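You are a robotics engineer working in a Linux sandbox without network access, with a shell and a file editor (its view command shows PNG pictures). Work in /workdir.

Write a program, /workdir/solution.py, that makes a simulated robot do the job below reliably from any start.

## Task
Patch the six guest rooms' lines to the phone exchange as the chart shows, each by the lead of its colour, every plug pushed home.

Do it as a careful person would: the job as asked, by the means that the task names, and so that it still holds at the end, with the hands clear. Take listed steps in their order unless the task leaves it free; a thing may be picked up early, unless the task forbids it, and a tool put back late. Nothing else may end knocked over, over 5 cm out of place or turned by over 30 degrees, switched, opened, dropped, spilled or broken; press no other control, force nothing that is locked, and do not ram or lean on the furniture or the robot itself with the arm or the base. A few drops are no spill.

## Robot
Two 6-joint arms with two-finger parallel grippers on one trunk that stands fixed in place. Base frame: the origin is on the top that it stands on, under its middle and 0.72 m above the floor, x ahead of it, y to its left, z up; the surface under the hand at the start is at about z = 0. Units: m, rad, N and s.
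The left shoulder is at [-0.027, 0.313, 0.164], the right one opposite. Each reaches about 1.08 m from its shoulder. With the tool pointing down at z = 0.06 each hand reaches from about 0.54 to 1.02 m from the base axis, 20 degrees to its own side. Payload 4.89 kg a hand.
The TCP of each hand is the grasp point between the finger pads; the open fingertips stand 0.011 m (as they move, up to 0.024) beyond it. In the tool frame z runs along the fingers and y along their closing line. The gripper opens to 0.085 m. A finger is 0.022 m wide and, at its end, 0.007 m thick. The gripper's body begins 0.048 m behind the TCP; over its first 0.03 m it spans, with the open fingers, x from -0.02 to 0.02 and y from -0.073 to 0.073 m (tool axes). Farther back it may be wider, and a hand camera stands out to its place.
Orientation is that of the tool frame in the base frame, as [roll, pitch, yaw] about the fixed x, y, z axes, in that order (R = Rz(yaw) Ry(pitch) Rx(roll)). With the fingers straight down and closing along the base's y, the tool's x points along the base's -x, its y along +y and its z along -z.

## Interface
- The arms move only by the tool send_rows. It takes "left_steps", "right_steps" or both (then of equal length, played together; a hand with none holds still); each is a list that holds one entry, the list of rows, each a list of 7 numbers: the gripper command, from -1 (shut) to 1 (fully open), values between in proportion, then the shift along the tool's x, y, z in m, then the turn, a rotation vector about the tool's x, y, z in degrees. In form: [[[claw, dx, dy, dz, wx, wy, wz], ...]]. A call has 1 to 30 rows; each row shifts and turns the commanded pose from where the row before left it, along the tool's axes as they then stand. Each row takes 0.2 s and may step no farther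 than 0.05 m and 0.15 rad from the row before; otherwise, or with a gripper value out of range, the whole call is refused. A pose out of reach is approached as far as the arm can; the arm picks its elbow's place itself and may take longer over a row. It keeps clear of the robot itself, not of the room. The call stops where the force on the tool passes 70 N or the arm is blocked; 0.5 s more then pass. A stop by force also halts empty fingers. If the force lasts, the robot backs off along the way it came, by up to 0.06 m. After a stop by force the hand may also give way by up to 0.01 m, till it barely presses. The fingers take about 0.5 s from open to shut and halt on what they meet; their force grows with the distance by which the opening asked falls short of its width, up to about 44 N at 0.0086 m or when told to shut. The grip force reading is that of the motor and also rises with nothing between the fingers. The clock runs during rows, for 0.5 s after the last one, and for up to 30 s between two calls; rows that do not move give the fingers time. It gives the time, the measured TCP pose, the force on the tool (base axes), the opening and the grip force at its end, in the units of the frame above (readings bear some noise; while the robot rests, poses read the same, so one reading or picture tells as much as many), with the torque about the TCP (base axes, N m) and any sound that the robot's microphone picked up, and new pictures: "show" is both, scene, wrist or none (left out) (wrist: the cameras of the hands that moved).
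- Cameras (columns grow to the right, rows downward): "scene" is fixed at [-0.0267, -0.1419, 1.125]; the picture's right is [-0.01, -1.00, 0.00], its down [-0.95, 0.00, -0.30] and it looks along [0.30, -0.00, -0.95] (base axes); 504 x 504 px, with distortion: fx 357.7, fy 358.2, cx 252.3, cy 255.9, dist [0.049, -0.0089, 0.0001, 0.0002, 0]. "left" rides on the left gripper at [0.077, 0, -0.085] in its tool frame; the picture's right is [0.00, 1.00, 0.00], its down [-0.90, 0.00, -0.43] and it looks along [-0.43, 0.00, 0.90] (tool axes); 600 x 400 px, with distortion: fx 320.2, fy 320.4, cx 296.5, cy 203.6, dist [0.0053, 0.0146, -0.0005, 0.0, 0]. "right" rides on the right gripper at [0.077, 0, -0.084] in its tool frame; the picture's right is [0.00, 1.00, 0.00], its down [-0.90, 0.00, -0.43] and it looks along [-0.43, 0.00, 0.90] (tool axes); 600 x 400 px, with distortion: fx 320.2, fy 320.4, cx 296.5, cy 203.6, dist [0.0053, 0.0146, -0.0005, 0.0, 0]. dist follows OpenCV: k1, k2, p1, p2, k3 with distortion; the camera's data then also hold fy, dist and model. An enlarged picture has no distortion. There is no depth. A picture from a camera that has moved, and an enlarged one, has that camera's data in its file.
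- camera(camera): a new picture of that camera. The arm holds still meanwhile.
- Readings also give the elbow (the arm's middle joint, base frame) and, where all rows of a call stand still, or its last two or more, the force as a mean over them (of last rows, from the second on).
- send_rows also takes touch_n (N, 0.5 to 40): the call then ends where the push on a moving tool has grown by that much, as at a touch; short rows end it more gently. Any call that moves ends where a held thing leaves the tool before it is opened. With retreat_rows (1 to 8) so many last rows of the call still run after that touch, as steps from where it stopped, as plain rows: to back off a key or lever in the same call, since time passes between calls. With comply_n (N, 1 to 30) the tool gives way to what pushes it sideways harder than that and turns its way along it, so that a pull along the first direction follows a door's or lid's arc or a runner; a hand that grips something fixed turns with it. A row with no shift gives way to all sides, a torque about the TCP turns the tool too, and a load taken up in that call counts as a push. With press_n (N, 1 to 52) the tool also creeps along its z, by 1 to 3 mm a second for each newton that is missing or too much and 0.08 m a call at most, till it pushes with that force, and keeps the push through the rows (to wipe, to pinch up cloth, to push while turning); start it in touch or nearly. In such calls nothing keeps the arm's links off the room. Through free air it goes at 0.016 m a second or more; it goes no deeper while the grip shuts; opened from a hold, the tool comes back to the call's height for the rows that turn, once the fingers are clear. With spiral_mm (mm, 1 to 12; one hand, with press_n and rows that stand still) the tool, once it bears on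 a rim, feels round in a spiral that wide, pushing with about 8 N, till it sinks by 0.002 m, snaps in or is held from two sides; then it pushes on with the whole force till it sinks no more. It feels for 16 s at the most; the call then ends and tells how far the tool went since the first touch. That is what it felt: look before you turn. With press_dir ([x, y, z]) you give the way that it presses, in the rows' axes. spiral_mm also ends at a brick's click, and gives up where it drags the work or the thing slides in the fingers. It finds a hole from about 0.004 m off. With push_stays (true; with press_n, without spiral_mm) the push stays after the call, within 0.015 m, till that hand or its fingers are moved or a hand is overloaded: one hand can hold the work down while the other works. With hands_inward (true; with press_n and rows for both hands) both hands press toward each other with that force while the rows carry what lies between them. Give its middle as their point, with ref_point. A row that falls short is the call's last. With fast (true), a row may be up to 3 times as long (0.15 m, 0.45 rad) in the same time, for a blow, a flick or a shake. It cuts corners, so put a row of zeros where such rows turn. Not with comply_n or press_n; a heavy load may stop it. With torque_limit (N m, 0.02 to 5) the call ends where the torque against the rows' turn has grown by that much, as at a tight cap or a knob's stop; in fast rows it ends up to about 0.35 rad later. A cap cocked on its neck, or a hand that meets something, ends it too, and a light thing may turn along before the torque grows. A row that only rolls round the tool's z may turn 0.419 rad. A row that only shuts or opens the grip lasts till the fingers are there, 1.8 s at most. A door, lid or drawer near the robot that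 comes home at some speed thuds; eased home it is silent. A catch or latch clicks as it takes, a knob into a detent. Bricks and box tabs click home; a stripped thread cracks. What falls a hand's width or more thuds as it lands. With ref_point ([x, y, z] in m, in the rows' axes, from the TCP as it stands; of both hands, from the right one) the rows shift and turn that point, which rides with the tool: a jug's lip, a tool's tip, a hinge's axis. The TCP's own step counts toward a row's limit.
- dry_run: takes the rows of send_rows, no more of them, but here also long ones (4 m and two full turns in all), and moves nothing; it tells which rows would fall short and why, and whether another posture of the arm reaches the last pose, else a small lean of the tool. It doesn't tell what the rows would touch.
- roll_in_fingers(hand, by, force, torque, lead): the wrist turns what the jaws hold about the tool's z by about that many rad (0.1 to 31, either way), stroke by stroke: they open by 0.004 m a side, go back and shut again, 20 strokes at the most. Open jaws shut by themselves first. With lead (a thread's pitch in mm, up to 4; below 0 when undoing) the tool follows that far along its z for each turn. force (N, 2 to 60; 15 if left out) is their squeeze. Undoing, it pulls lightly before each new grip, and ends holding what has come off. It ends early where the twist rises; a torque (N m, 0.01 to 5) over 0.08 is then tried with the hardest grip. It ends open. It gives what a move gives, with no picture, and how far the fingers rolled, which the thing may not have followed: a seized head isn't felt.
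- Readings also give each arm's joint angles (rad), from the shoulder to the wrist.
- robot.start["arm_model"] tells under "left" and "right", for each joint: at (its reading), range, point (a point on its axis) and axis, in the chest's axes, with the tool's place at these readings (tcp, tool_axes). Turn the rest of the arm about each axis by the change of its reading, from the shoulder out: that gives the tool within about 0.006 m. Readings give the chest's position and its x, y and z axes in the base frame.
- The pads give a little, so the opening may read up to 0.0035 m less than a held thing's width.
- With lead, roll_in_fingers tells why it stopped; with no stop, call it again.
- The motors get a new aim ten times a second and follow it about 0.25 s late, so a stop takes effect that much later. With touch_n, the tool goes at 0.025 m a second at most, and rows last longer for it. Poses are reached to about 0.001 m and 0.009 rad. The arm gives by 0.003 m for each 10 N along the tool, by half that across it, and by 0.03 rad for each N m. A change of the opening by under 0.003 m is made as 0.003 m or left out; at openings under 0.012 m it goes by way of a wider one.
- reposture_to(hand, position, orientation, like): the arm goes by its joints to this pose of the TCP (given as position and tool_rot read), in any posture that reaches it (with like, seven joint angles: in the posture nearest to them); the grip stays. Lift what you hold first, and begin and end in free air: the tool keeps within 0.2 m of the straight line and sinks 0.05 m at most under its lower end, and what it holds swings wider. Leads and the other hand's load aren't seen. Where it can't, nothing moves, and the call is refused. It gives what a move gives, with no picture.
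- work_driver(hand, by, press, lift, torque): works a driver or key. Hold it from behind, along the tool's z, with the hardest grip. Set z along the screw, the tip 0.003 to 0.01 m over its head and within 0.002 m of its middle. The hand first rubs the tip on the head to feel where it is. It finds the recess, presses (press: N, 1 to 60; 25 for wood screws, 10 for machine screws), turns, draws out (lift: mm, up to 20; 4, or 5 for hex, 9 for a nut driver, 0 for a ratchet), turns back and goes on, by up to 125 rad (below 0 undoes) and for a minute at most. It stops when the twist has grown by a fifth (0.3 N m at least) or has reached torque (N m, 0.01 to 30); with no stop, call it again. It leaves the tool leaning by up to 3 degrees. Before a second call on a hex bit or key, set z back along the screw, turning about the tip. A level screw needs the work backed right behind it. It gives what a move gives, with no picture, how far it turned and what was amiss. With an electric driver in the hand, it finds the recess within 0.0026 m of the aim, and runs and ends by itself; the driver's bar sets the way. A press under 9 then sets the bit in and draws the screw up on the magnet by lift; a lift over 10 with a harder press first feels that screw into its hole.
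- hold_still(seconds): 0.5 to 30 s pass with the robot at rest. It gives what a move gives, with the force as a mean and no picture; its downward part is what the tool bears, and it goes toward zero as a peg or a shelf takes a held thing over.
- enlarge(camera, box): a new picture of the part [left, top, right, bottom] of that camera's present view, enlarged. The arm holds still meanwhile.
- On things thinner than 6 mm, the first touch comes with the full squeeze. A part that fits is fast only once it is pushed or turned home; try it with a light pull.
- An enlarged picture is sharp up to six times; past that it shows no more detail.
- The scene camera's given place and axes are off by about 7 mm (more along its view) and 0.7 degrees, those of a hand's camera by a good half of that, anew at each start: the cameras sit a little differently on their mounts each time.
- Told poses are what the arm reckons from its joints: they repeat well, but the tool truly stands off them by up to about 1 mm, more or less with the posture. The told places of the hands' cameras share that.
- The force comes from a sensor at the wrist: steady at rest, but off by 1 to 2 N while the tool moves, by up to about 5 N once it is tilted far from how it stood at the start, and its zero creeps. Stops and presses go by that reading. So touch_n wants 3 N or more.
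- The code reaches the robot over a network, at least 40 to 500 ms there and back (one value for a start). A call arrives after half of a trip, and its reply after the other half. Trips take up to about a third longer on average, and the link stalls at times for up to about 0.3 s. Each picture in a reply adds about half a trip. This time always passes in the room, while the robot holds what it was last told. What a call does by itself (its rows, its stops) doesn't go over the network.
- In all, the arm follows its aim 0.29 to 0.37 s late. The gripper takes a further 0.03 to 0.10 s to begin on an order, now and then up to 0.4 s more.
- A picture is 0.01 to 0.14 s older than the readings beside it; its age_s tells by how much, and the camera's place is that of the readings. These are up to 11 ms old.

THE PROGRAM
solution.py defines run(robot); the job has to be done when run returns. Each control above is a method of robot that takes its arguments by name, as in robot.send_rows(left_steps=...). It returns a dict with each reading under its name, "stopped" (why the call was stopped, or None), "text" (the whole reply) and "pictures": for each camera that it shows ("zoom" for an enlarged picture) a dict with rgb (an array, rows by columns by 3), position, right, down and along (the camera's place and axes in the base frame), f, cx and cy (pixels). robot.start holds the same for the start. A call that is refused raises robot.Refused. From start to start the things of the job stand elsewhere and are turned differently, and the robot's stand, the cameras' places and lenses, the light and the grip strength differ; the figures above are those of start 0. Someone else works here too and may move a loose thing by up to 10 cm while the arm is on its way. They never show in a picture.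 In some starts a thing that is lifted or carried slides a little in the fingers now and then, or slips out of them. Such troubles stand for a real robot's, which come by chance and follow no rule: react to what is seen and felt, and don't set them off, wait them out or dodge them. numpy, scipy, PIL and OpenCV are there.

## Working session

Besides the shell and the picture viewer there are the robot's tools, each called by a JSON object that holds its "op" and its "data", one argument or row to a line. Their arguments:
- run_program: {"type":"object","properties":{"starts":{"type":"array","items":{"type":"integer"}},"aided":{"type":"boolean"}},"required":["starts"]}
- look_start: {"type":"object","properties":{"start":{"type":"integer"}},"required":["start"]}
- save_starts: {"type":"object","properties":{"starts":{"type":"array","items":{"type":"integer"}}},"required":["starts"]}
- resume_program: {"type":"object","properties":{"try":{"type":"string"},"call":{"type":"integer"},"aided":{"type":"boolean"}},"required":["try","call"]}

Start 0 reads:
time: 0.0
left_position: [0.4669, -0.0854, 0.3222]
left_tool_rot: [-3.141, 0.0, 3.141]
left_ft_force: [0.0, 0.0, 0.0]
left_wrist_torque: [0.0, 0.0, 0.0]
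left_finger_gap: 0.0851
left_gripper_force: 0.0
left_joint angles: [0.684, 0.344, 0.0, 1.227, 1.569, 1.571, 0.684]
left_elbow: [0.166, 0.324, 0.564]
right_position: [0.3543, -0.507, 0.3674]
right_tool_rot: [3.141, 0.0, -3.141]
right_ft_force: [0.0, 0.0, 0.0]
right_wrist_torque: [0.0, 0.0, 0.0]
right_finger_gap: 0.0851
right_gripper_force: 0.1
right_joint angles: [-0.74, -0.513, 0.0, 1.892, 1.377, 1.571, -0.74]
right_elbow: [-0.0891, -0.274, 0.5339]
chest position: [0.0, 0.0, 0.1642]
chest axes: [[1.0, 0.0, 0.0], [0.0, 1.0, 0.0], [0.0, 0.0, 1.0]]
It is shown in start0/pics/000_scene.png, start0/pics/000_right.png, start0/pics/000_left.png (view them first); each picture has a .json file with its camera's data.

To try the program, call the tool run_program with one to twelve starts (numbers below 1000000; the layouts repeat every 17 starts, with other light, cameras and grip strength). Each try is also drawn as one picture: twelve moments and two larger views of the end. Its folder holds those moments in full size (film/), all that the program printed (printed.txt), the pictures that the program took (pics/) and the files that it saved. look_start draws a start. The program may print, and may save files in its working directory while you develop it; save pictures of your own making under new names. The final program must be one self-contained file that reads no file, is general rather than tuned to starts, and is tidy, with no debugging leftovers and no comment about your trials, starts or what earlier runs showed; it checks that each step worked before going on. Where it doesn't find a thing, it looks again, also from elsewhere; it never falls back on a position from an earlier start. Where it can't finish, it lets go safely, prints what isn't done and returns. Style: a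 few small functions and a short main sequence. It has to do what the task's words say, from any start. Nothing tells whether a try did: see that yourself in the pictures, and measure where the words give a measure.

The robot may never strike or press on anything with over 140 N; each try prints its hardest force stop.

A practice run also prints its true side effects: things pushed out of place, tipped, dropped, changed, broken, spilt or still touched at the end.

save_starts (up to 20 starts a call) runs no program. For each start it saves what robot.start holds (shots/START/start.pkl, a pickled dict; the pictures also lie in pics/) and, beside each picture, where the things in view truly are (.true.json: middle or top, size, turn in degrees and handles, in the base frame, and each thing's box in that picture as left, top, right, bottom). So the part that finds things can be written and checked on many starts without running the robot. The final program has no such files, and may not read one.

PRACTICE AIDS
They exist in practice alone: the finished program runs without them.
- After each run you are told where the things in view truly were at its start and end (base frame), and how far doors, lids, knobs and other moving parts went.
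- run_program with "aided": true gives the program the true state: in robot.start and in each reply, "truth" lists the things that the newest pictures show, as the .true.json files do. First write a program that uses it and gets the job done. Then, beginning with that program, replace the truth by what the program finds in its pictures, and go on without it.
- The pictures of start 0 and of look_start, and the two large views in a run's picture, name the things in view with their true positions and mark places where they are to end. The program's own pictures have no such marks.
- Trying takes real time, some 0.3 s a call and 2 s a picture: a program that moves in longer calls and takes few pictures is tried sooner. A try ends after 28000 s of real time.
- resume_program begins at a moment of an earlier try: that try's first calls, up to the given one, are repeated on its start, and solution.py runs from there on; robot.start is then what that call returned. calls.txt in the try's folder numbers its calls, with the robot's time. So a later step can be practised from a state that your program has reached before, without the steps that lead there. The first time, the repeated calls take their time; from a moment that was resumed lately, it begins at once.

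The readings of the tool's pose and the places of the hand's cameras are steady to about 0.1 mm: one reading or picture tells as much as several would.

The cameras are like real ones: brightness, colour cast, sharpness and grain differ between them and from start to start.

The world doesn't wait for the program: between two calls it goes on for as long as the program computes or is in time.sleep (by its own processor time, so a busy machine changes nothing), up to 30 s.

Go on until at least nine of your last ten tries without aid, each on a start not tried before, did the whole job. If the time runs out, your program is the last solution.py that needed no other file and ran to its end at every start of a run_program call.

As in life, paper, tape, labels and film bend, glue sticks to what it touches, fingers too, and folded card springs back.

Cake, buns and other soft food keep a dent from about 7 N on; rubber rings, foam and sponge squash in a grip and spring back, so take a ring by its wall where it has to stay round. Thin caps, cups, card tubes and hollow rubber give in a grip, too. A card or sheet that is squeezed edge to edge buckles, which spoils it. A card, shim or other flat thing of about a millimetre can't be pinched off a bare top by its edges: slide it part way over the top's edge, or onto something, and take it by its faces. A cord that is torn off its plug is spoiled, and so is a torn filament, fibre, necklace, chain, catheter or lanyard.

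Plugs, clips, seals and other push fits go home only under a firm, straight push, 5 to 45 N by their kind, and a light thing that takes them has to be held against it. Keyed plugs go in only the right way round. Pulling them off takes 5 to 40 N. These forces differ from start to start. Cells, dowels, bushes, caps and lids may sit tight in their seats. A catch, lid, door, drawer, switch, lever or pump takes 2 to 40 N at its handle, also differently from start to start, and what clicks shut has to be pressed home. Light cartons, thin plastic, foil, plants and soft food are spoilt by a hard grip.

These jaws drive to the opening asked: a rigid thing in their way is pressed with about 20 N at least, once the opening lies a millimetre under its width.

```bash
cd /workdir; ls -laR . | head -50; cat start0/pics/*.json; nproc; free -g; python3 -V
```

```text
.:
total 16
drwxr-xr-x  4 agent agent 4096 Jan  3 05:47 .
drwxr-xr-x 22 root  root  4096 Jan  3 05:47 ..
drwxr-xr-x  2 agent agent 4096 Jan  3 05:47 pics
drwxr-xr-x  3 agent agent 4096 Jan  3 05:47 start0

./pics:
total 8
drwxr-xr-x 2 agent agent 4096 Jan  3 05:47 .
drwxr-xr-x 4 agent agent 4096 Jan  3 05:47 ..

./start0:
total 12
drwxr-xr-x 3 agent agent 4096 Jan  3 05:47 .
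drwxr-xr-x 4 agent agent 4096 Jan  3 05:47 ..
drwxr-xr-x 2 agent agent 4096 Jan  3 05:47 pics

./start0/pics:
total 992
drwxr-xr-x 2 agent agent   4096 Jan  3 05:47 .
drwxr-xr-x 3 agent agent   4096 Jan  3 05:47 ..
-rw-r--r-- 1 agent agent    271 Jan  1  1970 000_left.json
-rw-r--r-- 1 agent agent 299211 Jan  1  1970 000_left.png
-rw-r--r-- 1 agent agent    269 Jan  1  1970 000_right.json
-rw-r--r-- 1 agent agent 321872 Jan  1  1970 000_right.png
-rw-r--r-- 1 agent agent    272 Jan  1  1970 000_scene.json
-rw-r--r-- 1 agent agent 364645 Jan  1  1970 000_scene.png
{"position": [0.3907, -0.0857, 0.4061], "right": [0.0003, 1.0, 0.0004], "down": [0.9032, -0.0004, 0.4292], "along": [0.4292, 0.0001, -0.9032], "f": 320.2, "cx": 296.5, "cy": 203.6, "fy": 320.4, "dist": [0.0053, 0.0146, -0.0005, 0.0, 0], "model": "radial", "age_s": 0.039}{"position": [0.2768, -0.5068, 0.4531], "right": [0.0002, 1.0, 0.0001], "down": [0.9027, -0.0003, 0.4301], "along": [0.4301, -0.0, -0.9027], "f": 320.2, "cx": 296.5, "cy": 203.6, "fy": 320.4, "dist": [0.0053, 0.0146, -0.0005, 0.0, 0], "model": "radial", "age_s": 0.041}{"position": [-0.0267, -0.1419, 1.125], "right": [-0.005, -1.0, 0.0], "down": [-0.9534, 0.0048, -0.3015], "along": [0.3015, -0.0015, -0.9535], "f": 357.7, "cx": 252.3, "cy": 255.9, "fy": 358.2, "dist": [0.049, -0.0089, 0.0001, 0.0002, 0], "model": "radial", "age_s": 0.12}2
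               total        used        free      shared  buff/cache   available
Mem:               3           0           3           0           0           3
Swap:              0           0           0
Python 3.13.15
```

View /workdir/start0/pics/000_scene.png

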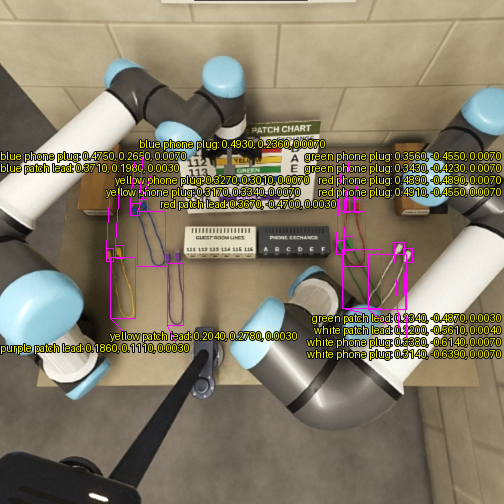

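View /workdir/start0/pics/000_left.png

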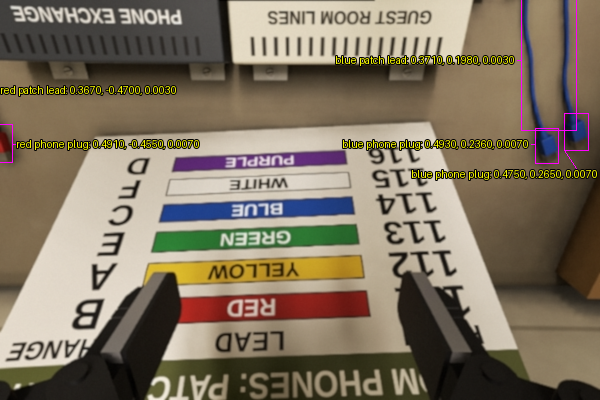

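View /workdir/start0/pics/000_right.png

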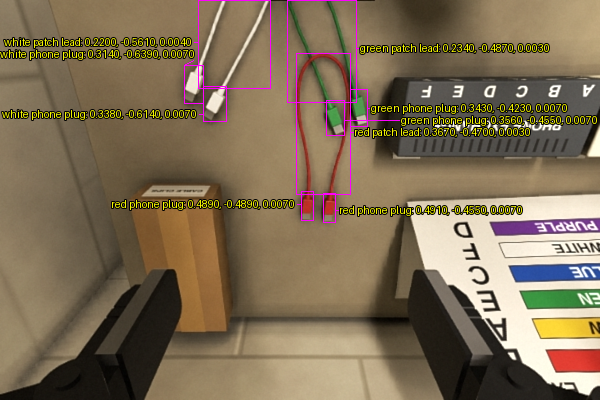

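{"op": "save_starts", "data": {
  "starts": [0,1,2,3,4,5,6,7,8,9,10,11,12,13,14,15,16]
}}

```text
shots/0: start.pkl, pics/000_scene.true.json, pics/000_right.true.json, pics/000_left.true.json
shots/1: start.pkl, pics/000_scene.true.json, pics/000_right.true.json, pics/000_left.true.json
shots/2: start.pkl, pics/000_scene.true.json, pics/000_right.true.json, pics/000_left.true.json
shots/3: start.pkl, pics/000_scene.true.json, pics/000_right.true.json, pics/000_left.true.json
shots/4: start.pkl, pics/000_scene.true.json, pics/000_right.true.json, pics/000_left.true.json
shots/5: start.pkl, pics/000_scene.true.json, pics/000_right.true.json, pics/000_left.true.json
shots/6: start.pkl, pics/000_scene.true.json, pics/000_right.true.json, pics/000_left.true.json
shots/7: start.pkl, pics/000_scene.true.json, pics/000_right.true.json, pics/000_left.true.json
shots/8: start.pkl, pics/000_scene.true.json, pics/000_right.true.json, pics/000_left.true.json
shots/9: start.pkl, pics/000_scene.true.json, pics/000_right.true.json, pics/000_left.true.json
shots/10: start.pkl, pics/000_scene.true.json, pics/000_right.true.json, pics/000_left.true.json
shots/11: start.pkl, pics/000_scene.true.json, pics/000_right.true.json, pics/000_left.true.json
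shots/12: start.pkl, pics/000_scene.true.json, pics/000_right.true.json, pics/000_left.true.json
shots/13: start.pkl, pics/000_scene.true.json, pics/000_right.true.json, pics/000_left.true.json
shots/14: start.pkl, pics/000_scene.true.json, pics/000_right.true.json, pics/000_left.true.json
shots/15: start.pkl, pics/000_scene.true.json, pics/000_right.true.json, pics/000_left.true.json
shots/16: start.pkl, pics/000_scene.true.json, pics/000_right.true.json, pics/000_left.true.json
```

```bash
cd /workdir; ls shots/0/pics; cat shots/0/pics/000_scene.true.json; echo; python3 -c "
import pickle
d=pickle.load(open('shots/0/start.pkl','rb'))
for k,v in d.items():
    if k=='pictures':
        for c,p in v.items(): print(c,{a:(b.shape if a=='rgb' else b) for a,b in p.items()})
    else: print(k,repr(v))
"; pip list 2>/dev/null; fc-list | head
```

```text
000_left.json
000_left.png
000_left.true.json
000_right.json
000_right.png
000_right.true.json
000_scene.json
000_scene.png
000_scene.true.json
{"time_s": 0.0, "things": [{"name": "red patch lead", "centre": [0.367, -0.47, 0.003], "corners": [[0.288, -0.492, 0.006], [0.467, -0.488, 0.007], [0.47, -0.454, 0.007], [0.288, -0.454, 0.004]], "top_z": 0.007, "box": [343, 211, 365, 266]}, {"name": "red phone plug", "centre": [0.491, -0.455, 0.007], "size": [0.015, 0.014, 0.047], "yaw": -94.0, "tilt": 90, "foot_top_z": [0.0, 0.014], "box": [344, 199, 349, 212]}, {"name": "red phone plug", "centre": [0.489, -0.489, 0.007], "size": [0.015, 0.014, 0.047], "yaw": -94.0, "tilt": 90, "foot_top_z": [0.0, 0.014], "box": [354, 199, 359, 212]}, {"name": "yellow patch lead", "centre": [0.204, 0.278, 0.003], "corners": [[0.12, 0.24, 0.002], [0.307, 0.295, 0.007], [0.296, 0.327, 0.007], [0.116, 0.259, 0.002]], "top_z": 0.007, "box": [110, 257, 135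, 318]}, {"name": "yellow phone plug", "centre": [0.317, 0.334, 0.007], "size": [0.015, 0.014, 0.047], "yaw": -72.0, "tilt": 90, "foot_top_z": [0.0, 0.014], "box": [106, 248, 113, 261]}, {"name": "yellow phone plug", "centre": [0.327, 0.301, 0.007], "size": [0.015, 0.014, 0.047], "yaw": -72.0, "tilt": 90, "foot_top_z": [0.0, 0.014], "box": [115, 245, 123, 258]}, {"name": "green patch lead", "centre": [0.234, -0.487, 0.003], "corners": [[0.154, -0.535, 0.005], [0.336, -0.463, 0.007], [0.322, -0.43, 0.007], [0.145, -0.513, 0.004]], "top_z": 0.007, "box": [342, 249, 381, 308]}, {"name": "green phone plug", "centre": [0.343, -0.423, 0.007], "size": [0.015, 0.014, 0.047], "yaw": -72.0, "tilt": 90, "foot_top_z": [0.0, 0.014], "box": [336, 240, 344, 254]}, {"name": "green phone plug", "centre": [0.356, -0.455, 0.007], "size": [0.015, 0.014, 0.047], "yaw": -67.0, "tilt": 90, "foot_top_z": [0.0, 0.014], "box": [344, 236, 353, 250]}, {"name": "blue patch lead", "centre": [0.371, 0.198, 0.003], "corners": [[0.29, 0.155, 0.002], [0.475, 0.224, 0.007], [0.457, 0.253, 0.007], [0.284, 0.18, 0.002]], "top_z": 0.007, "box": [137, 211, 165, 266]}, {"name": "blue phone plug", "centre": [0.475, 0.265, 0.007], "size": [0.015, 0.014, 0.047], "yaw": -58.0, "tilt": 90, "foot_top_z": [0.0, 0.014], "box": [130, 203, 139, 215]}, {"name": "blue phone plug", "centre": [0.493, 0.236, 0.007], "size": [0.015, 0.014, 0.047], "yaw": -58.0, "tilt": 90, "foot_top_z": [0.0, 0.014], "box": [139, 199, 147, 211]}, {"name": "white patch lead", "centre": [0.22, -0.561, 0.004], "corners": [[0.295, -0.629, 0.007], [0.32, -0.603, 0.007], [0.152, -0.498, 0.006], [0.138, -0.521, 0.003]], "top_z": 0.007, "box": [368, 254, 406, 309]}, {"name": "white phone plug", "centre": [0.338, -0.614, 0.007], "size": [0.015, 0.014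, 0.047], "yaw": -122.0, "tilt": 90, "foot_top_z": [0.0, 0.014], "box": [394, 242, 404, 254]}, {"name": "white phone plug", "centre": [0.314, -0.639, 0.007], "size": [0.015, 0.014, 0.047], "yaw": -116.0, "tilt": 90, "foot_top_z": [0.0, 0.014], "box": [403, 248, 412, 262]}, {"name": "purple patch lead", "centre": [0.186, 0.111, 0.003], "corners": [[0.096, 0.09, 0.002], [0.29, 0.106, 0.007], [0.286, 0.14, 0.007], [0.095, 0.11, 0.002]], "top_z": 0.007, "box": [167, 263, 183, 325]}]}
stopped None
text 'time: 0.0\nleft_position: [0.4669, -0.0854, 0.3222]\nleft_tool_rot: [-3.141, 0.0, 3.141]\nleft_ft_force: [0.0, 0.0, 0.0]\nleft_wrist_torque: [0.0, 0.0, 0.0]\nleft_finger_gap: 0.0851\nleft_gripper_force: 0.0\nleft_joint angles: [0.684, 0.344, 0.0, 1.227, 1.569, 1.571, 0.684]\nleft_elbow: [0.166, 0.324, 0.564]\nright_position: [0.3543, -0.507, 0.3674]\nright_tool_rot: [3.141, 0.0, -3.141]\nright_ft_force: [0.0, 0.0, 0.0]\nright_wrist_torque: [0.0, 0.0, 0.0]\nright_finger_gap: 0.0851\nright_gripper_force: 0.1\nright_joint angles: [-0.74, -0.513, 0.0, 1.892, 1.377, 1.571, -0.74]\nright_elbow: [-0.0891, -0.274, 0.5339]\nchest position: [0.0, 0.0, 0.1642]\nchest axes: [[1.0, 0.0, 0.0], [0.0, 1.0, 0.0], [0.0, 0.0, 1.0]]'
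time 0.0
left_position [0.4669, -0.0854, 0.3222]
left_tool_rot [-3.141, 0.0, 3.141]
left_ft_force [0.0, 0.0, 0.0]
left_wrist_torque [0.0, 0.0, 0.0]
left_finger_gap 0.0851
left_gripper_force 0.0
left_joint angles [0.684, 0.344, 0.0, 1.227, 1.569, 1.571, 0.684]
left_elbow [0.166, 0.324, 0.564]
right_position [0.3543, -0.507, 0.3674]
right_tool_rot [3.141, 0.0, -3.141]
right_ft_force [0.0, 0.0, 0.0]
right_wrist_torque [0.0, 0.0, 0.0]
right_finger_gap 0.0851
right_gripper_force 0.1
right_joint angles [-0.74, -0.513, 0.0, 1.892, 1.377, 1.571, -0.74]
right_elbow [-0.0891, -0.274, 0.5339]
chest position [0.0, 0.0, 0.1642]
chest axes [[1.0, 0.0, 0.0], [0.0, 1.0, 0.0], [0.0, 0.0, 1.0]]
scene {'position': array([-0.0267, -0.1419,  1.125 ]), 'right': array([-0.005, -1.   ,  0.   ]), 'down': array([-0.9534,  0.0048, -0.3015]), 'along': array([ 0.3015, -0.0015, -0.9535]), 'f': 357.7, 'cx': 252.3, 'cy': 255.9, 'fy': 358.2, 'dist': array([ 0.049 , -0.0089,  0.0001,  0.0002,  0.    ]), 'model': 'radial', 'age_s': 0.12, 'rgb': (504, 504, 3)}
right {'position': array([ 0.2768, -0.5068,  0.4531]), 'right': array([2.e-04, 1.e+00, 1.e-04]), 'down': array([ 9.027e-01, -3.000e-04,  4.301e-01]), 'along': array([ 0.4301, -0.    , -0.9027]), 'f': 320.2, 'cx': 296.5, 'cy': 203.6, 'fy': 320.4, 'dist': array([ 0.0053,  0.0146, -0.0005,  0.    ,  0.    ]), 'model': 'radial', 'age_s': 0.041, 'rgb': (400, 600, 3)}
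left {'position': array([ 0.3907, -0.0857,  0.4061]), 'right': array([3.e-04, 1.e+00, 4.e-04]), 'down': array([ 9.032e-01, -4.000e-04,  4.292e-01]), 'along': array([ 4.292e-01,  1.000e-04, -9.032e-01]), 'f': 320.2, 'cx': 296.5, 'cy': 203.6, 'fy': 320.4, 'dist': array([ 0.0053,  0.0146, -0.0005,  0.    ,  0.    ]), 'model': 'radial', 'age_s': 0.039, 'rgb': (400, 600, 3)}
arm_model {'left': {'at': [0.68504, 0.34366, 0.0, 1.22679, 1.56923, 1.57097, 0.68469], 'range': [[-2.96706, 2.96706], [-1.65806, 1.95477], [0.0, 0.0], [0.03491, 2.86234], [-1.15192, 4.76475], [-2.96706, 2.96706], [-3.05433, 3.05433]], 'point': [[0.06, 0.42, 0.0], [-0.0273, 0.3131, 0.0], [-0.0273, 0.3131, 0.0], [0.1665, 0.324, 0.4002], [0.47, 0.076, 0.4004], [0.3897, -0.0224, 0.4004], [0.4671, -0.0855, 0.3003]], 'axis': [[0.0, 0.0, -1.0], [0.6327, 0.7744, 0.0], [0.0, 0.0, 0.0], [0.6327, 0.7744, 0.0], [-0.6327, -0.7744, 0.0], [0.7744, -0.6327, -0.0011], [0.0007, -0.0008, 1.0]], 'slides': [False, False, False, False, False, False, False], 'tcp': [0.4669, -0.0854, 0.1582], 'tool_axes': [[-1.0, 0.0003, 0.0007], [0.0003, 1.0, 0.0008], [-0.0007, 0.0008, -1.0]]}, 'right': {'at': [-0.7395, -0.51348, 0.0, 1.89124, 1.37794, 1.57045, -0.7395], 'range': [[-2.96706, 2.96706], [-1.65806, 1.95477], [0.0, 0.0], [0.03491, 2.86234], [-1.15192, 4.76475], [-2.96706, 2.96706], [-3.05433, 3.05433]], 'point': [[0.06, -0.42, 0.0], [0.153, -0.3181, 0.0], [0.153, -0.3181, 0.0], [-0.0895, -0.2741, 0.3702], [0.1947, -0.5334, 0.4454], [0.2803, -0.4396, 0.4454], [0.3542, -0.507, 0.3454]], 'axis': [[0.0, 0.0, 1.0], [0.674, 0.7388, 0.0], [0.0, 0.0, 0.0], [0.674, 0.7388, 0.0], [-0.674, -0.7388, 0.0], [-0.7388, 0.674, -0.0001], [0.0004, 0.0002, -1.0]], 'slides': [False, False, False, False, False, False, False], 'tcp': [0.3543, -0.507, 0.2034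], 'tool_axes': [[-1.0, 0.0001, -0.0004], [0.0001, 1.0, 0.0002], [0.0004, 0.0002, -1.0]]}}bash: fc-list: command not found
```

```bash
cd /workdir; mkdir -p v; python3 -c "
from PIL import Image
for n,rng in enumerate([range(0,6),range(6,12),range(12,17)]):
    M=Image.new('RGB',(504*3,504*2))
    for i,s in enumerate(rng):
        M.paste(Image.open(f'shots/{s}/pics/000_scene.png'),(504*(i%3),504*(i//3)))
    M.save(f'v/scenes{n}.png')
"
```

```text
(no output)
```

View /workdir/v/scenes0.png

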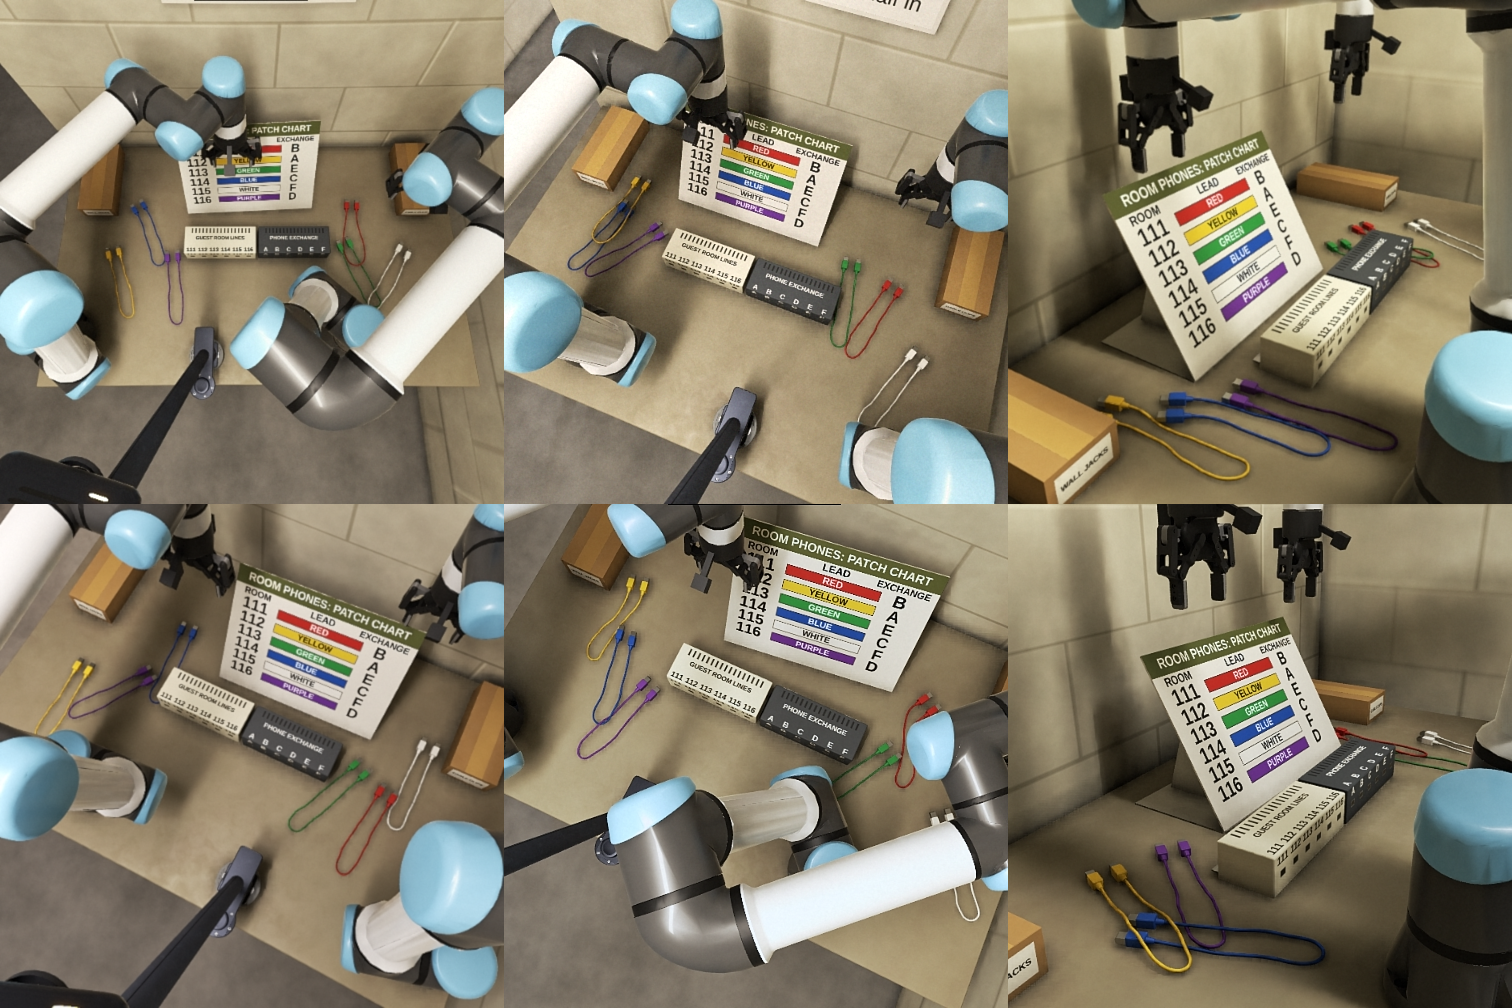

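View /workdir/v/scenes1.png

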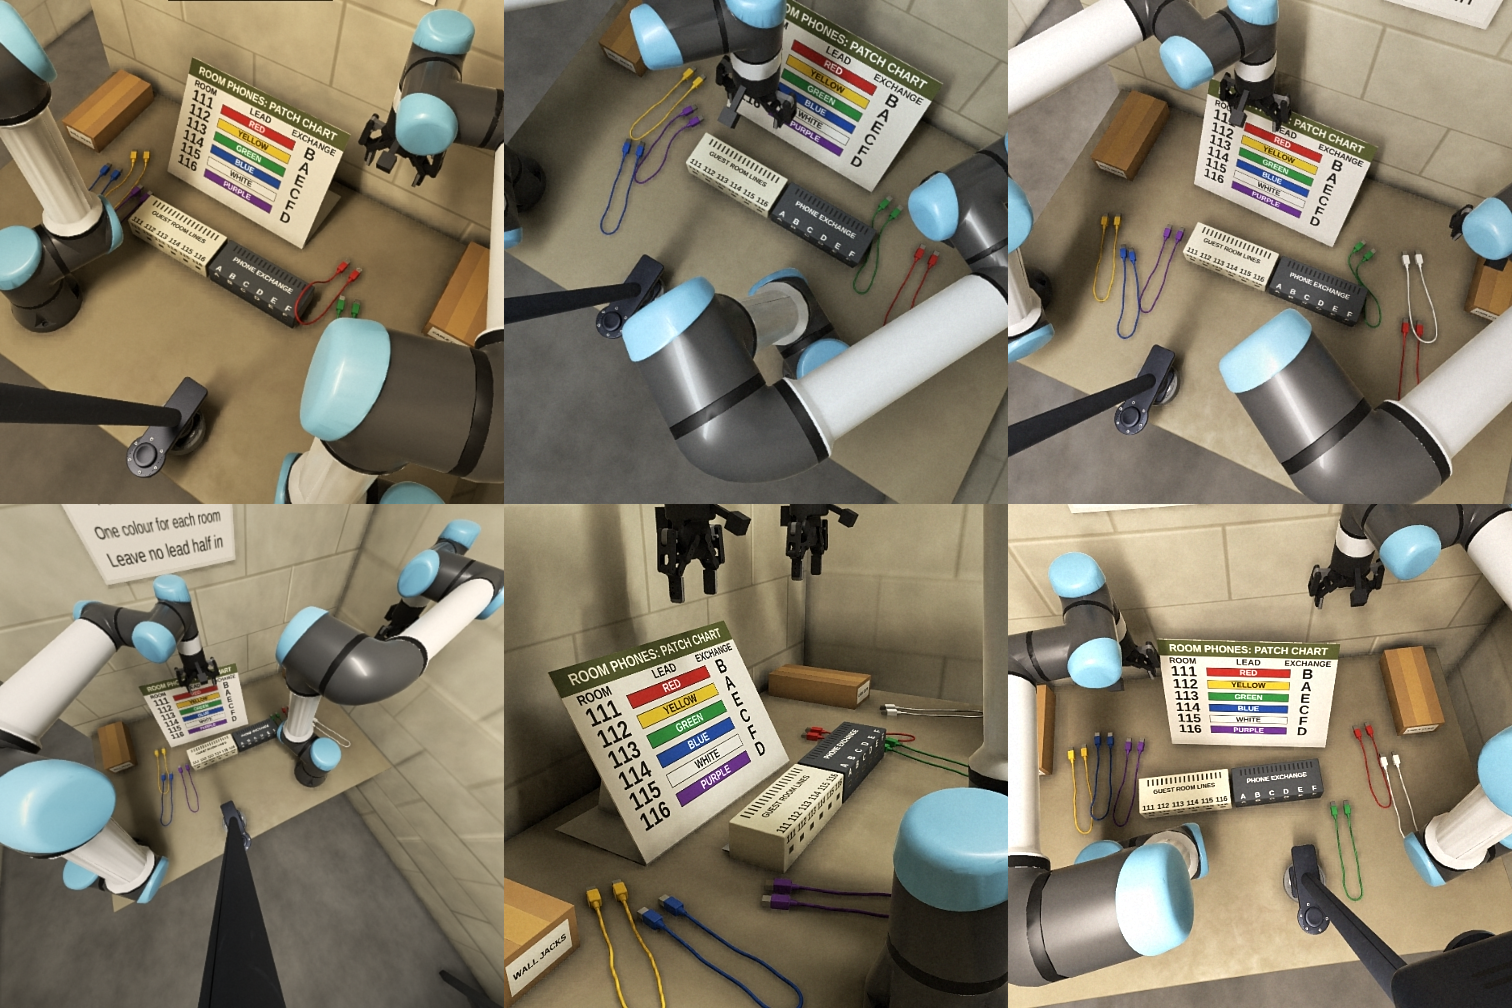

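View /workdir/v/scenes2.png

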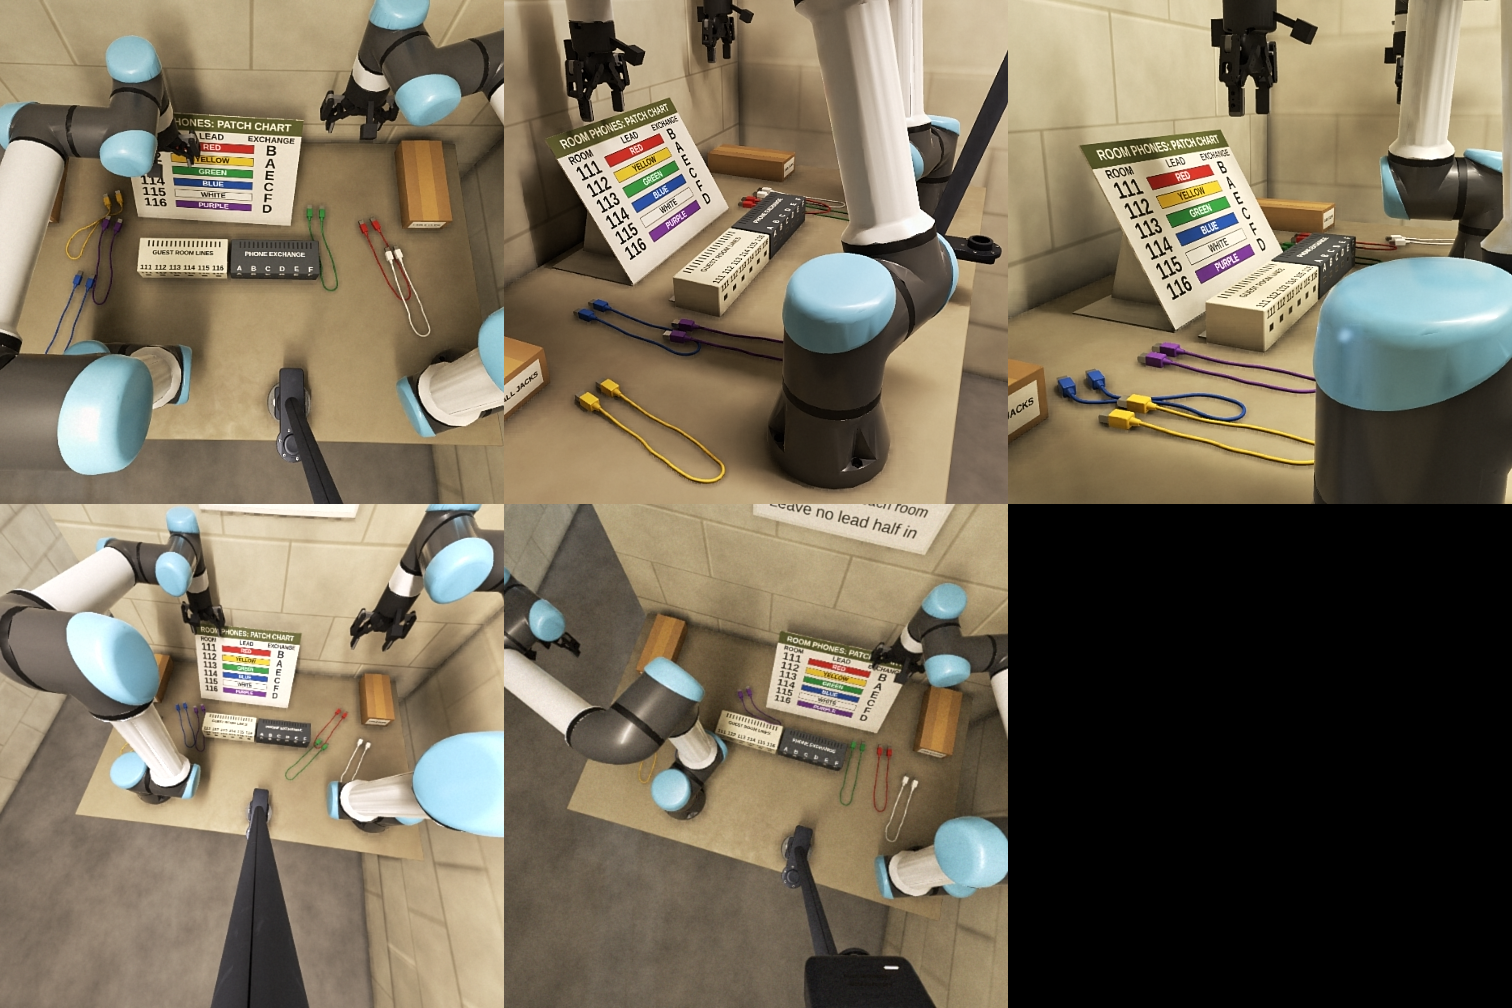

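```bash
cd /workdir; python3 -c "
import pickle,json
import numpy as np
for s in range(17):
    d=pickle.load(open(f'shots/{s}/start.pkl','rb'))
    print(s,d['left_position'],d['right_position'],d['chest position'],d['arm_model']['left']['point'][0],d['pictures']['scene']['position'],d['left_tool_rot'])
    T={}
    for c in ['scene','left','right']:
        for t in json.load(open(f'shots/{s}/pics/000_{c}.true.json'))['things']:
            T[(t['name'],tuple(t['centre']))]=t
    print('   ',' '.join(f\"{k[0][:2]}({k[1][0]:.2f},{k[1][1]:.2f},{k[1][2]*1000:.0f};{t.get('yaw'):.0f})\" for k,t in sorted(T.items()) if 'lead' not in k[0]))
print(set(k[0] for k in T))
"; python3 -c "
import numpy,scipy,PIL,cv2;print(numpy.__version__,scipy.__version__,PIL.__version__,cv2.__version__)
import pkgutil; print([m.name for m in pkgutil.iter_modules() if 'site-packages' in str(m.module_finder)])"; which gcc g++
```

```text
0 [0.4669, -0.0854, 0.3222] [0.3543, -0.507, 0.3674] [0.0, 0.0, 0.1642] [0.06, 0.42, 0.0] [-0.0267 -0.1419  1.125 ] [-3.141, 0.0, 3.141]
    bl(0.47,0.27,7;-58) bl(0.49,0.24,7;-58) gr(0.34,-0.42,7;-72) gr(0.36,-0.46,7;-67) re(0.49,-0.49,7;-94) re(0.49,-0.46,7;-94) wh(0.31,-0.64,7;-116) wh(0.34,-0.61,7;-122) ye(0.32,0.33,7;-72) ye(0.33,0.30,7;-72)
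1 [0.5056, 0.2428, 0.3485] [0.515, -0.2213, 0.3223] [0.0002, 0.0002, 0.1641] [0.06, 0.42, 0.0] [-0.0217 -0.0583  1.1323] [3.141, 0.0, 3.14]
    bl(0.41,0.49,7;-100) bl(0.42,0.52,7;-100) gr(0.48,-0.12,7;-82) gr(0.49,-0.15,7;-82) re(0.46,-0.27,7;-105) re(0.47,-0.24,7;-105) wh(0.30,-0.37,7;-112) wh(0.31,-0.34,7;-112) ye(0.51,0.49,7;-95) ye(0.51,0.52,7;-95)
2 [0.609, 0.2256, 0.2858] [0.5011, -0.2528, 0.313] [-0.0, -0.0001, 0.1639] [0.06, 0.42, 0.0] [0.0245 0.9094 0.5565] [-3.142, 0.0, 3.142]
    bl(0.44,0.43,7;-57) bl(0.46,0.41,7;-57) gr(0.46,-0.19,7;-124) gr(0.47,-0.16,7;-124) re(0.45,-0.30,7;-115) re(0.46,-0.27,7;-115) wh(0.34,-0.39,7;-113) wh(0.36,-0.36,7;-113) ye(0.52,0.49,7;-75) ye(0.53,0.46,7;-75)
3 [0.4681, 0.309, 0.336] [0.5865, -0.1307, 0.3097] [0.0, -0.0, 0.164] [0.06, 0.42, 0.0] [-0.0137 -0.0485  1.1046] [3.142, -0.002, 3.141]
    bl(0.52,0.44,7;-84) bl(0.53,0.41,7;-84) gr(0.36,-0.16,7;-114) gr(0.38,-0.13,7;-114) re(0.34,-0.24,7;-97) re(0.34,-0.21,7;-97) wh(0.50,-0.29,7;-91) wh(0.50,-0.25,7;-91) ye(0.31,0.63,7;-89) ye(0.31,0.60,7;-89)
4 [0.4748, 0.0001, 0.2815] [0.3337, -0.51, 0.3075] [-0.0001, -0.0, 0.1639] [0.06, 0.42, 0.0] [ 0.022  -0.2667  1.1725] [3.141, 0.0, -3.142]
    bl(0.36,0.21,7;-74) bl(0.36,0.24,7;-79) gr(0.36,-0.47,7;-121) gr(0.38,-0.44,7;-121) re(0.51,-0.51,7;-121) re(0.53,-0.48,7;-121) wh(0.27,-0.61,7;-51) wh(0.29,-0.64,7;-51) ye(0.49,0.28,7;-79) ye(0.50,0.25,7;-80)
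5 [0.5028, 0.2493, 0.3589] [0.5437, -0.1379, 0.3154] [0.0002, -0.0, 0.1642] [0.06, 0.42, 0.0] [-0.0269  0.9497  0.4737] [-3.141, 0.0, 3.141]
    bl(0.40,0.54,7;-68) bl(0.41,0.51,7;-67) pu(0.48,0.35,7;-129) pu(0.50,0.37,7;-129) re(0.48,-0.24,7;-96) re(0.49,-0.20,7;-96) wh(0.30,-0.28,7;-98) wh(0.30,-0.31,7;-105) ye(0.52,0.44,7;-115) ye(0.53,0.47,7;-115)
6 [0.372, 0.8489, 0.3695] [0.5475, -0.1233, 0.3343] [-0.0001, 0.0001, 0.1638] [0.06, 0.42, 0.0] [-0.1111 -0.2437  1.0792] [-3.141, 0.0, 3.141]
    bl(0.42,0.56,7;-84) bl(0.42,0.53,7;-84) ca(0.57,-0.38,30;-90) gr(0.41,-0.14,7;-73) gr(0.42,-0.17,7;-73) pa(0.60,0.21,133;-92) pu(0.41,0.42,7;-95) pu(0.41,0.45,7;-95) re(0.50,-0.13,7;-98) re(0.50,-0.10,7;-99) ye(0.50,0.53,7;-57) ye(0.52,0.50,7;-57)
7 [0.3828, -0.0652, 0.3238] [0.4098, -0.4551, 0.279] [-0.0, -0.0001, 0.1642] [0.06, 0.42, 0.0] [ 0.0169 -0.2923  1.1171] [3.141, 0.0, -3.141]
    bl(0.28,0.24,7;-72) bl(0.29,0.21,7;-72) gr(0.47,-0.40,7;-101) gr(0.48,-0.37,7;-101) re(0.42,-0.49,7;-86) re(0.42,-0.53,7;-86) wh(0.32,-0.62,7;-96) wh(0.32,-0.59,7;-96) ye(0.52,0.19,7;-102) ye(0.53,0.22,7;-102)
8 [0.5613, -0.0133, 0.3244] [0.4852, -0.5207, 0.2936] [0.0, -0.0001, 0.1639] [0.06, 0.42, 0.0] [ 0.0221 -0.2425  1.1162] [-3.142, 0.002, 3.141]
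    bl(0.26,0.24,7;-58) bl(0.26,0.21,7;-51) gr(0.50,-0.36,7;-115) gr(0.52,-0.33,7;-115) re(0.36,-0.50,7;-76) re(0.36,-0.53,7;-76) wh(0.53,-0.45,7;-63) wh(0.54,-0.48,7;-63) ye(0.32,0.33,7;-68) ye(0.33,0.29,7;-68)
9 [0.466, -0.0913, 0.3176] [0.3027, -0.7763, 0.359] [-0.0001, -0.0001, 0.164] [0.06, 0.42, 0.0] [-0.1024 -0.027   0.8342] [3.142, 0.0, 3.14]
    bl(0.33,0.19,7;-105) bl(0.34,0.22,7;-105) gr(0.42,-0.41,7;-88) gr(0.42,-0.44,7;-88) re(0.44,-0.53,7;-97) re(0.44,-0.49,7;-97) wh(0.30,-0.58,7;-66) wh(0.31,-0.61,7;-66) ye(0.47,0.19,7;-99) ye(0.48,0.22,7;-99)
10 [0.5505, 0.1093, 0.3486] [0.5111, -0.2328, 0.3424] [-0.0001, -0.0, 0.164] [0.06, 0.42, 0.0] [0.0027 0.9081 0.4922] [3.141, 0.002, 3.141]
    bl(0.40,0.41,7;-103) bl(0.41,0.45,7;-103) gr(0.31,-0.24,7;-103) gr(0.32,-0.21,7;-103) re(0.47,-0.20,7;-81) re(0.48,-0.23,7;-81) wh(0.36,-0.42,7;-66) wh(0.38,-0.45,7;-66) ye(0.48,0.42,7;-127) ye(0.50,0.45,7;-127)
11 [0.4505, 0.3346, 0.2888] [0.545, -0.1336, 0.3447] [-0.0001, 0.0, 0.164] [0.06, 0.42, 0.0] [-0.0656  0.1154  1.0954] [-3.141, 0.0, -3.141]
    bl(0.43,0.47,7;-90) bl(0.44,0.50,7;-88) gr(0.17,-0.14,7;-91) gr(0.17,-0.11,7;-91) re(0.37,-0.21,7;-81) re(0.38,-0.24,7;-81) wh(0.28,-0.26,7;-87) wh(0.28,-0.30,7;-87) ye(0.40,0.57,7;-84) ye(0.41,0.54,7;-84)
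12 [0.4891, 0.2749, 0.2839] [0.5494, -0.1124, 0.3279] [-0.0002, -0.0001, 0.164] [0.06, 0.42, 0.0] [0.015  0.0961 1.0923] [-3.141, 0.0, 3.141]
    bl(0.29,0.51,7;-104) bl(0.30,0.54,7;-104) gr(0.49,-0.10,7;-92) gr(0.50,-0.07,7;-92) re(0.45,-0.21,7;-70) re(0.46,-0.25,7;-63) wh(0.38,-0.28,7;-77) wh(0.38,-0.30,7;-73) ye(0.52,0.49,7;-69) ye(0.53,0.46,7;-69)
13 [0.6058, 0.0902, 0.2985] [0.6393, -0.4602, 0.3326] [-0.0001, 0.0001, 0.1642] [0.06, 0.42, 0.0] [-0.0543  0.9211  0.5157] [-3.142, 0.0, 3.14]
    bl(0.51,0.28,7;-96) bl(0.52,0.32,7;-96) pu(0.34,0.31,7;-83) pu(0.34,0.28,7;-83) re(0.47,-0.26,7;-80) re(0.48,-0.29,7;-80) wh(0.46,-0.34,7;-89) wh(0.47,-0.37,7;-89) ye(0.36,0.46,7;-105) ye(0.37,0.49,7;-105)
14 [0.3844, -0.0543, 0.317] [0.2984, -0.7728, 0.3197] [-0.0001, -0.0002, 0.1641] [0.06, 0.42, 0.0] [0.0124 0.7652 0.3404] [-3.141, -0.002, -3.141]
    bl(0.46,0.24,7;-124) bl(0.47,0.27,7;-124) gr(0.48,-0.46,7;-96) gr(0.48,-0.42,7;-96) re(0.47,-0.52,7;-83) re(0.48,-0.56,7;-83) wh(0.26,-0.59,7;-65) wh(0.27,-0.62,7;-65) ye(0.37,0.30,7;-87) ye(0.38,0.27,7;-87)
15 [0.6136, 0.2746, 0.2663] [0.4913, -0.2721, 0.3632] [-0.0001, -0.0001, 0.164] [0.06, 0.42, 0.0] [-0.1016  0.0079  0.8306] [-3.142, 0.0, -3.14]
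    bl(0.44,0.43,7;-65) bl(0.45,0.40,7;-65) gr(0.32,-0.26,7;-129) gr(0.34,-0.23,7;-129) pu(0.44,0.35,7;-63) pu(0.45,0.32,7;-63) re(0.49,-0.35,7;-122) re(0.51,-0.32,7;-122) wh(0.35,-0.44,7;-114) wh(0.36,-0.41,7;-114)
16 [0.3644, 0.8476, 0.2804] [0.5528, -0.101, 0.3182] [-0.0001, 0.0001, 0.164] [0.06, 0.42, 0.0] [-0.0125  0.1407  1.2138] [-3.142, 0.0, -3.141]
    bl(0.40,0.53,7;-81) bl(0.40,0.49,7;-81) gr(0.42,-0.14,7;-89) gr(0.42,-0.11,7;-89) re(0.42,-0.20,7;-83) re(0.43,-0.24,7;-83) wh(0.34,-0.35,7;-97) wh(0.34,-0.31,7;-97) ye(0.29,0.62,7;-83) ye(0.29,0.59,7;-83)
{'red patch lead', 'green phone plug', 'blue phone plug', 'green patch lead', 'white patch lead', 'red phone plug', 'yellow patch lead', 'white phone plug', 'yellow phone plug', 'purple patch lead', 'blue patch lead'}
2.3.5 1.16.1 12.3.0 4.12.0
['OpenGL', 'PIL', 'absl', 'etils', 'fsspec', 'glfw', 'importlib_resources', 'mujoco', 'numpy', 'scipy', 'typing_extensions', 'zipp']which: no gcc in (/usr/local/sbin:/usr/local/bin:/usr/sbin:/usr/bin:/sbin:/bin)
which: no g++ in (/usr/local/sbin:/usr/local/bin:/usr/sbin:/usr/bin:/sbin:/bin)
```

```bash
cd /workdir; cat shots/6/pics/000_scene.true.json | python3 -m json.tool --compact | tr '{' '\n' | grep -v -e plug -e lead; cat > dev0.py <<'EOF'
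import numpy as np, pickle, time
from scipy.spatial.transform import Rotation as Rot
DOWN=np.diag([-1.,1,-1])
def Rz(a): return Rot.from_euler('z',a,degrees=True).as_matrix()
def Ry(a): return Rot.from_euler('y',a,degrees=True).as_matrix()
def Rx(a): return Rot.from_euler('x',a,degrees=True).as_matrix()
class Dev:
    def __init__(s,robot):
        s.r=robot; s.last=dict(robot.start); s.claw={'left':1.,'right':1.}; s.log=[]
        for h in s.claw:
            s.claw[h]=min(1,s.last[h+'_finger_gap']/0.085*2-1) if s.last[h+'_gripper_force']<10 else -1
    def pose(s,h):
        return np.array(s.last[h+'_position']),Rot.from_euler('xyz',s.last[h+'_tool_rot']).as_matrix()
    def rows(s,h,p,R,step=0.04,turn=0.13):
        p0,R0=s.pose(h); p=np.array(p,float)
        rv=Rot.from_matrix(R0.T@R).as_rotvec()
        n=int(max(1,np.ceil(np.linalg.norm(p-p0)/step),np.ceil(np.linalg.norm(rv)/turn)))
        return [[s.claw[h],*map(float,(R0@Rot.from_rotvec(rv*i/n).as_matrix()).T@(p-p0)/n),*map(float,np.degrees(rv/n))] for i in range(n)]
    def send(s,h,rows,**k):
        for i in range(0,len(rows),30):
            t=time.time()
            o=s.r.send_rows(**{h+'_steps':[rows[i:i+30]]},**k); s.last.update(o)
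            extra=[l for l in o['text'].split('\n') if not l.startswith(('left_','right_','chest','time'))]
            print(f"t={o['time']:.1f} ({time.time()-t:.1f}s) {h} {o[h+'_position']} {o[h+'_tool_rot']} F{o[h+'_ft_force']} T{o[h+'_wrist_torque']} gap {o[h+'_finger_gap']} gf {o[h+'_gripper_force']} stop={o['stopped']} {extra}")
            if o['stopped']: break
        return o
    def move(s,h,p,R,step=0.04,**k):
        return s.send(h,s.rows(h,p,R,step),**k)
    def grip(s,h,gap):
        s.claw[h]=gap/0.085*2-1
        return s.send(h,[[s.claw[h],0,0,0,0,0,0]])
    def pic(s,h,name,box=None):
        t=time.time()
        o=s.r.camera(camera=h) if box is None else s.r.enlarge(camera=h,box=box)
        p=list(o['pictures'].values())[0]
        s.log.append(dict(name=name,pic=p,hand=h,state={k:v for k,v in s.last.items() if k not in('pictures',)},truth=o.get('truth')))
        print('pic',name,p['rgb'].shape,p['f'],p['cx'],p['cy'],f'{time.time()-t:.1f}s',list(o.keys()) if len(s.log)<3 else '')
        return p
    def save(s): pickle.dump(s.log,open('log.pkl','wb'))
EOF
cat dev0.py > solution.py; cat >> solution.py <<'EOF'
def run(robot):
    d=Dev(robot); h='left'
    print(robot.start.get('truth'))
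    d.move(h,[0.27,-0.03,0.32],DOWN)
    d.pic(h,'hi')
    d.move(h,[0.27,-0.03,0.06],DOWN)
    d.pic(h,'jacks'); d.pic(h,'jacks_z',[200,250,400,400])
    d.move(h,[0.28,-0.03,0.05],Ry(-30)@DOWN)
    d.pic(h,'jacks2'); d.pic(h,'jacks2_z',[225,180,375,330])
    d.move(h,[0.28,-0.24,0.05],Ry(-30)@DOWN)
    d.pic(h,'jacks3'); d.pic(h,'jacks3_z',[225,180,375,330])
    d.move(h,[0.28,-0.03,0.15],DOWN)
    d.move(h,[0.322,0.318,0.15],Rz(18)@DOWN)
    d.pic(h,'plug')
    d.move(h,[0.322,0.318,0.04],Rz(18)@DOWN)
    d.pic(h,'plug2'); d.pic(h,'plug2_z',[200,170,400,330])
    d.move(h,[0.322,0.318,0.04],Rz(108)@DOWN)
    d.pic(h,'plug3_z',[200,170,400,330])
    d.move(h,[0.322,0.318,0.04],Rz(178)@DOWN)
    d.pic(h,'plug4_z',[200,170,400,330])
    print(d.last['text'])
    print(robot.dry_run(left_steps=[d.rows(h,[0.2,0.35,0.02],DOWN,step=1,turn=2)]))
    d.pic('scene','scene_z',[170,110,340,280])
    d.save()
EOF
```

```text
"time_s":0.0,"things":[
"name":"carton of cable clips","centre":[0.575,-0.375,0.03],"size":[0.11,0.24,0.06],"yaw":-90.0,"tilt":0,"foot_top_z":[0.0,0.06],"box":[421,241,491,354]},
"name":"patch chart","centre":[0.596,0.214,0.133],"size":[0.42,0.193,0.265],"yaw":-92.0,"tilt":0,"foot_top_z":[0.0,0.265],"box":[167,57,351,249]}]}
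```

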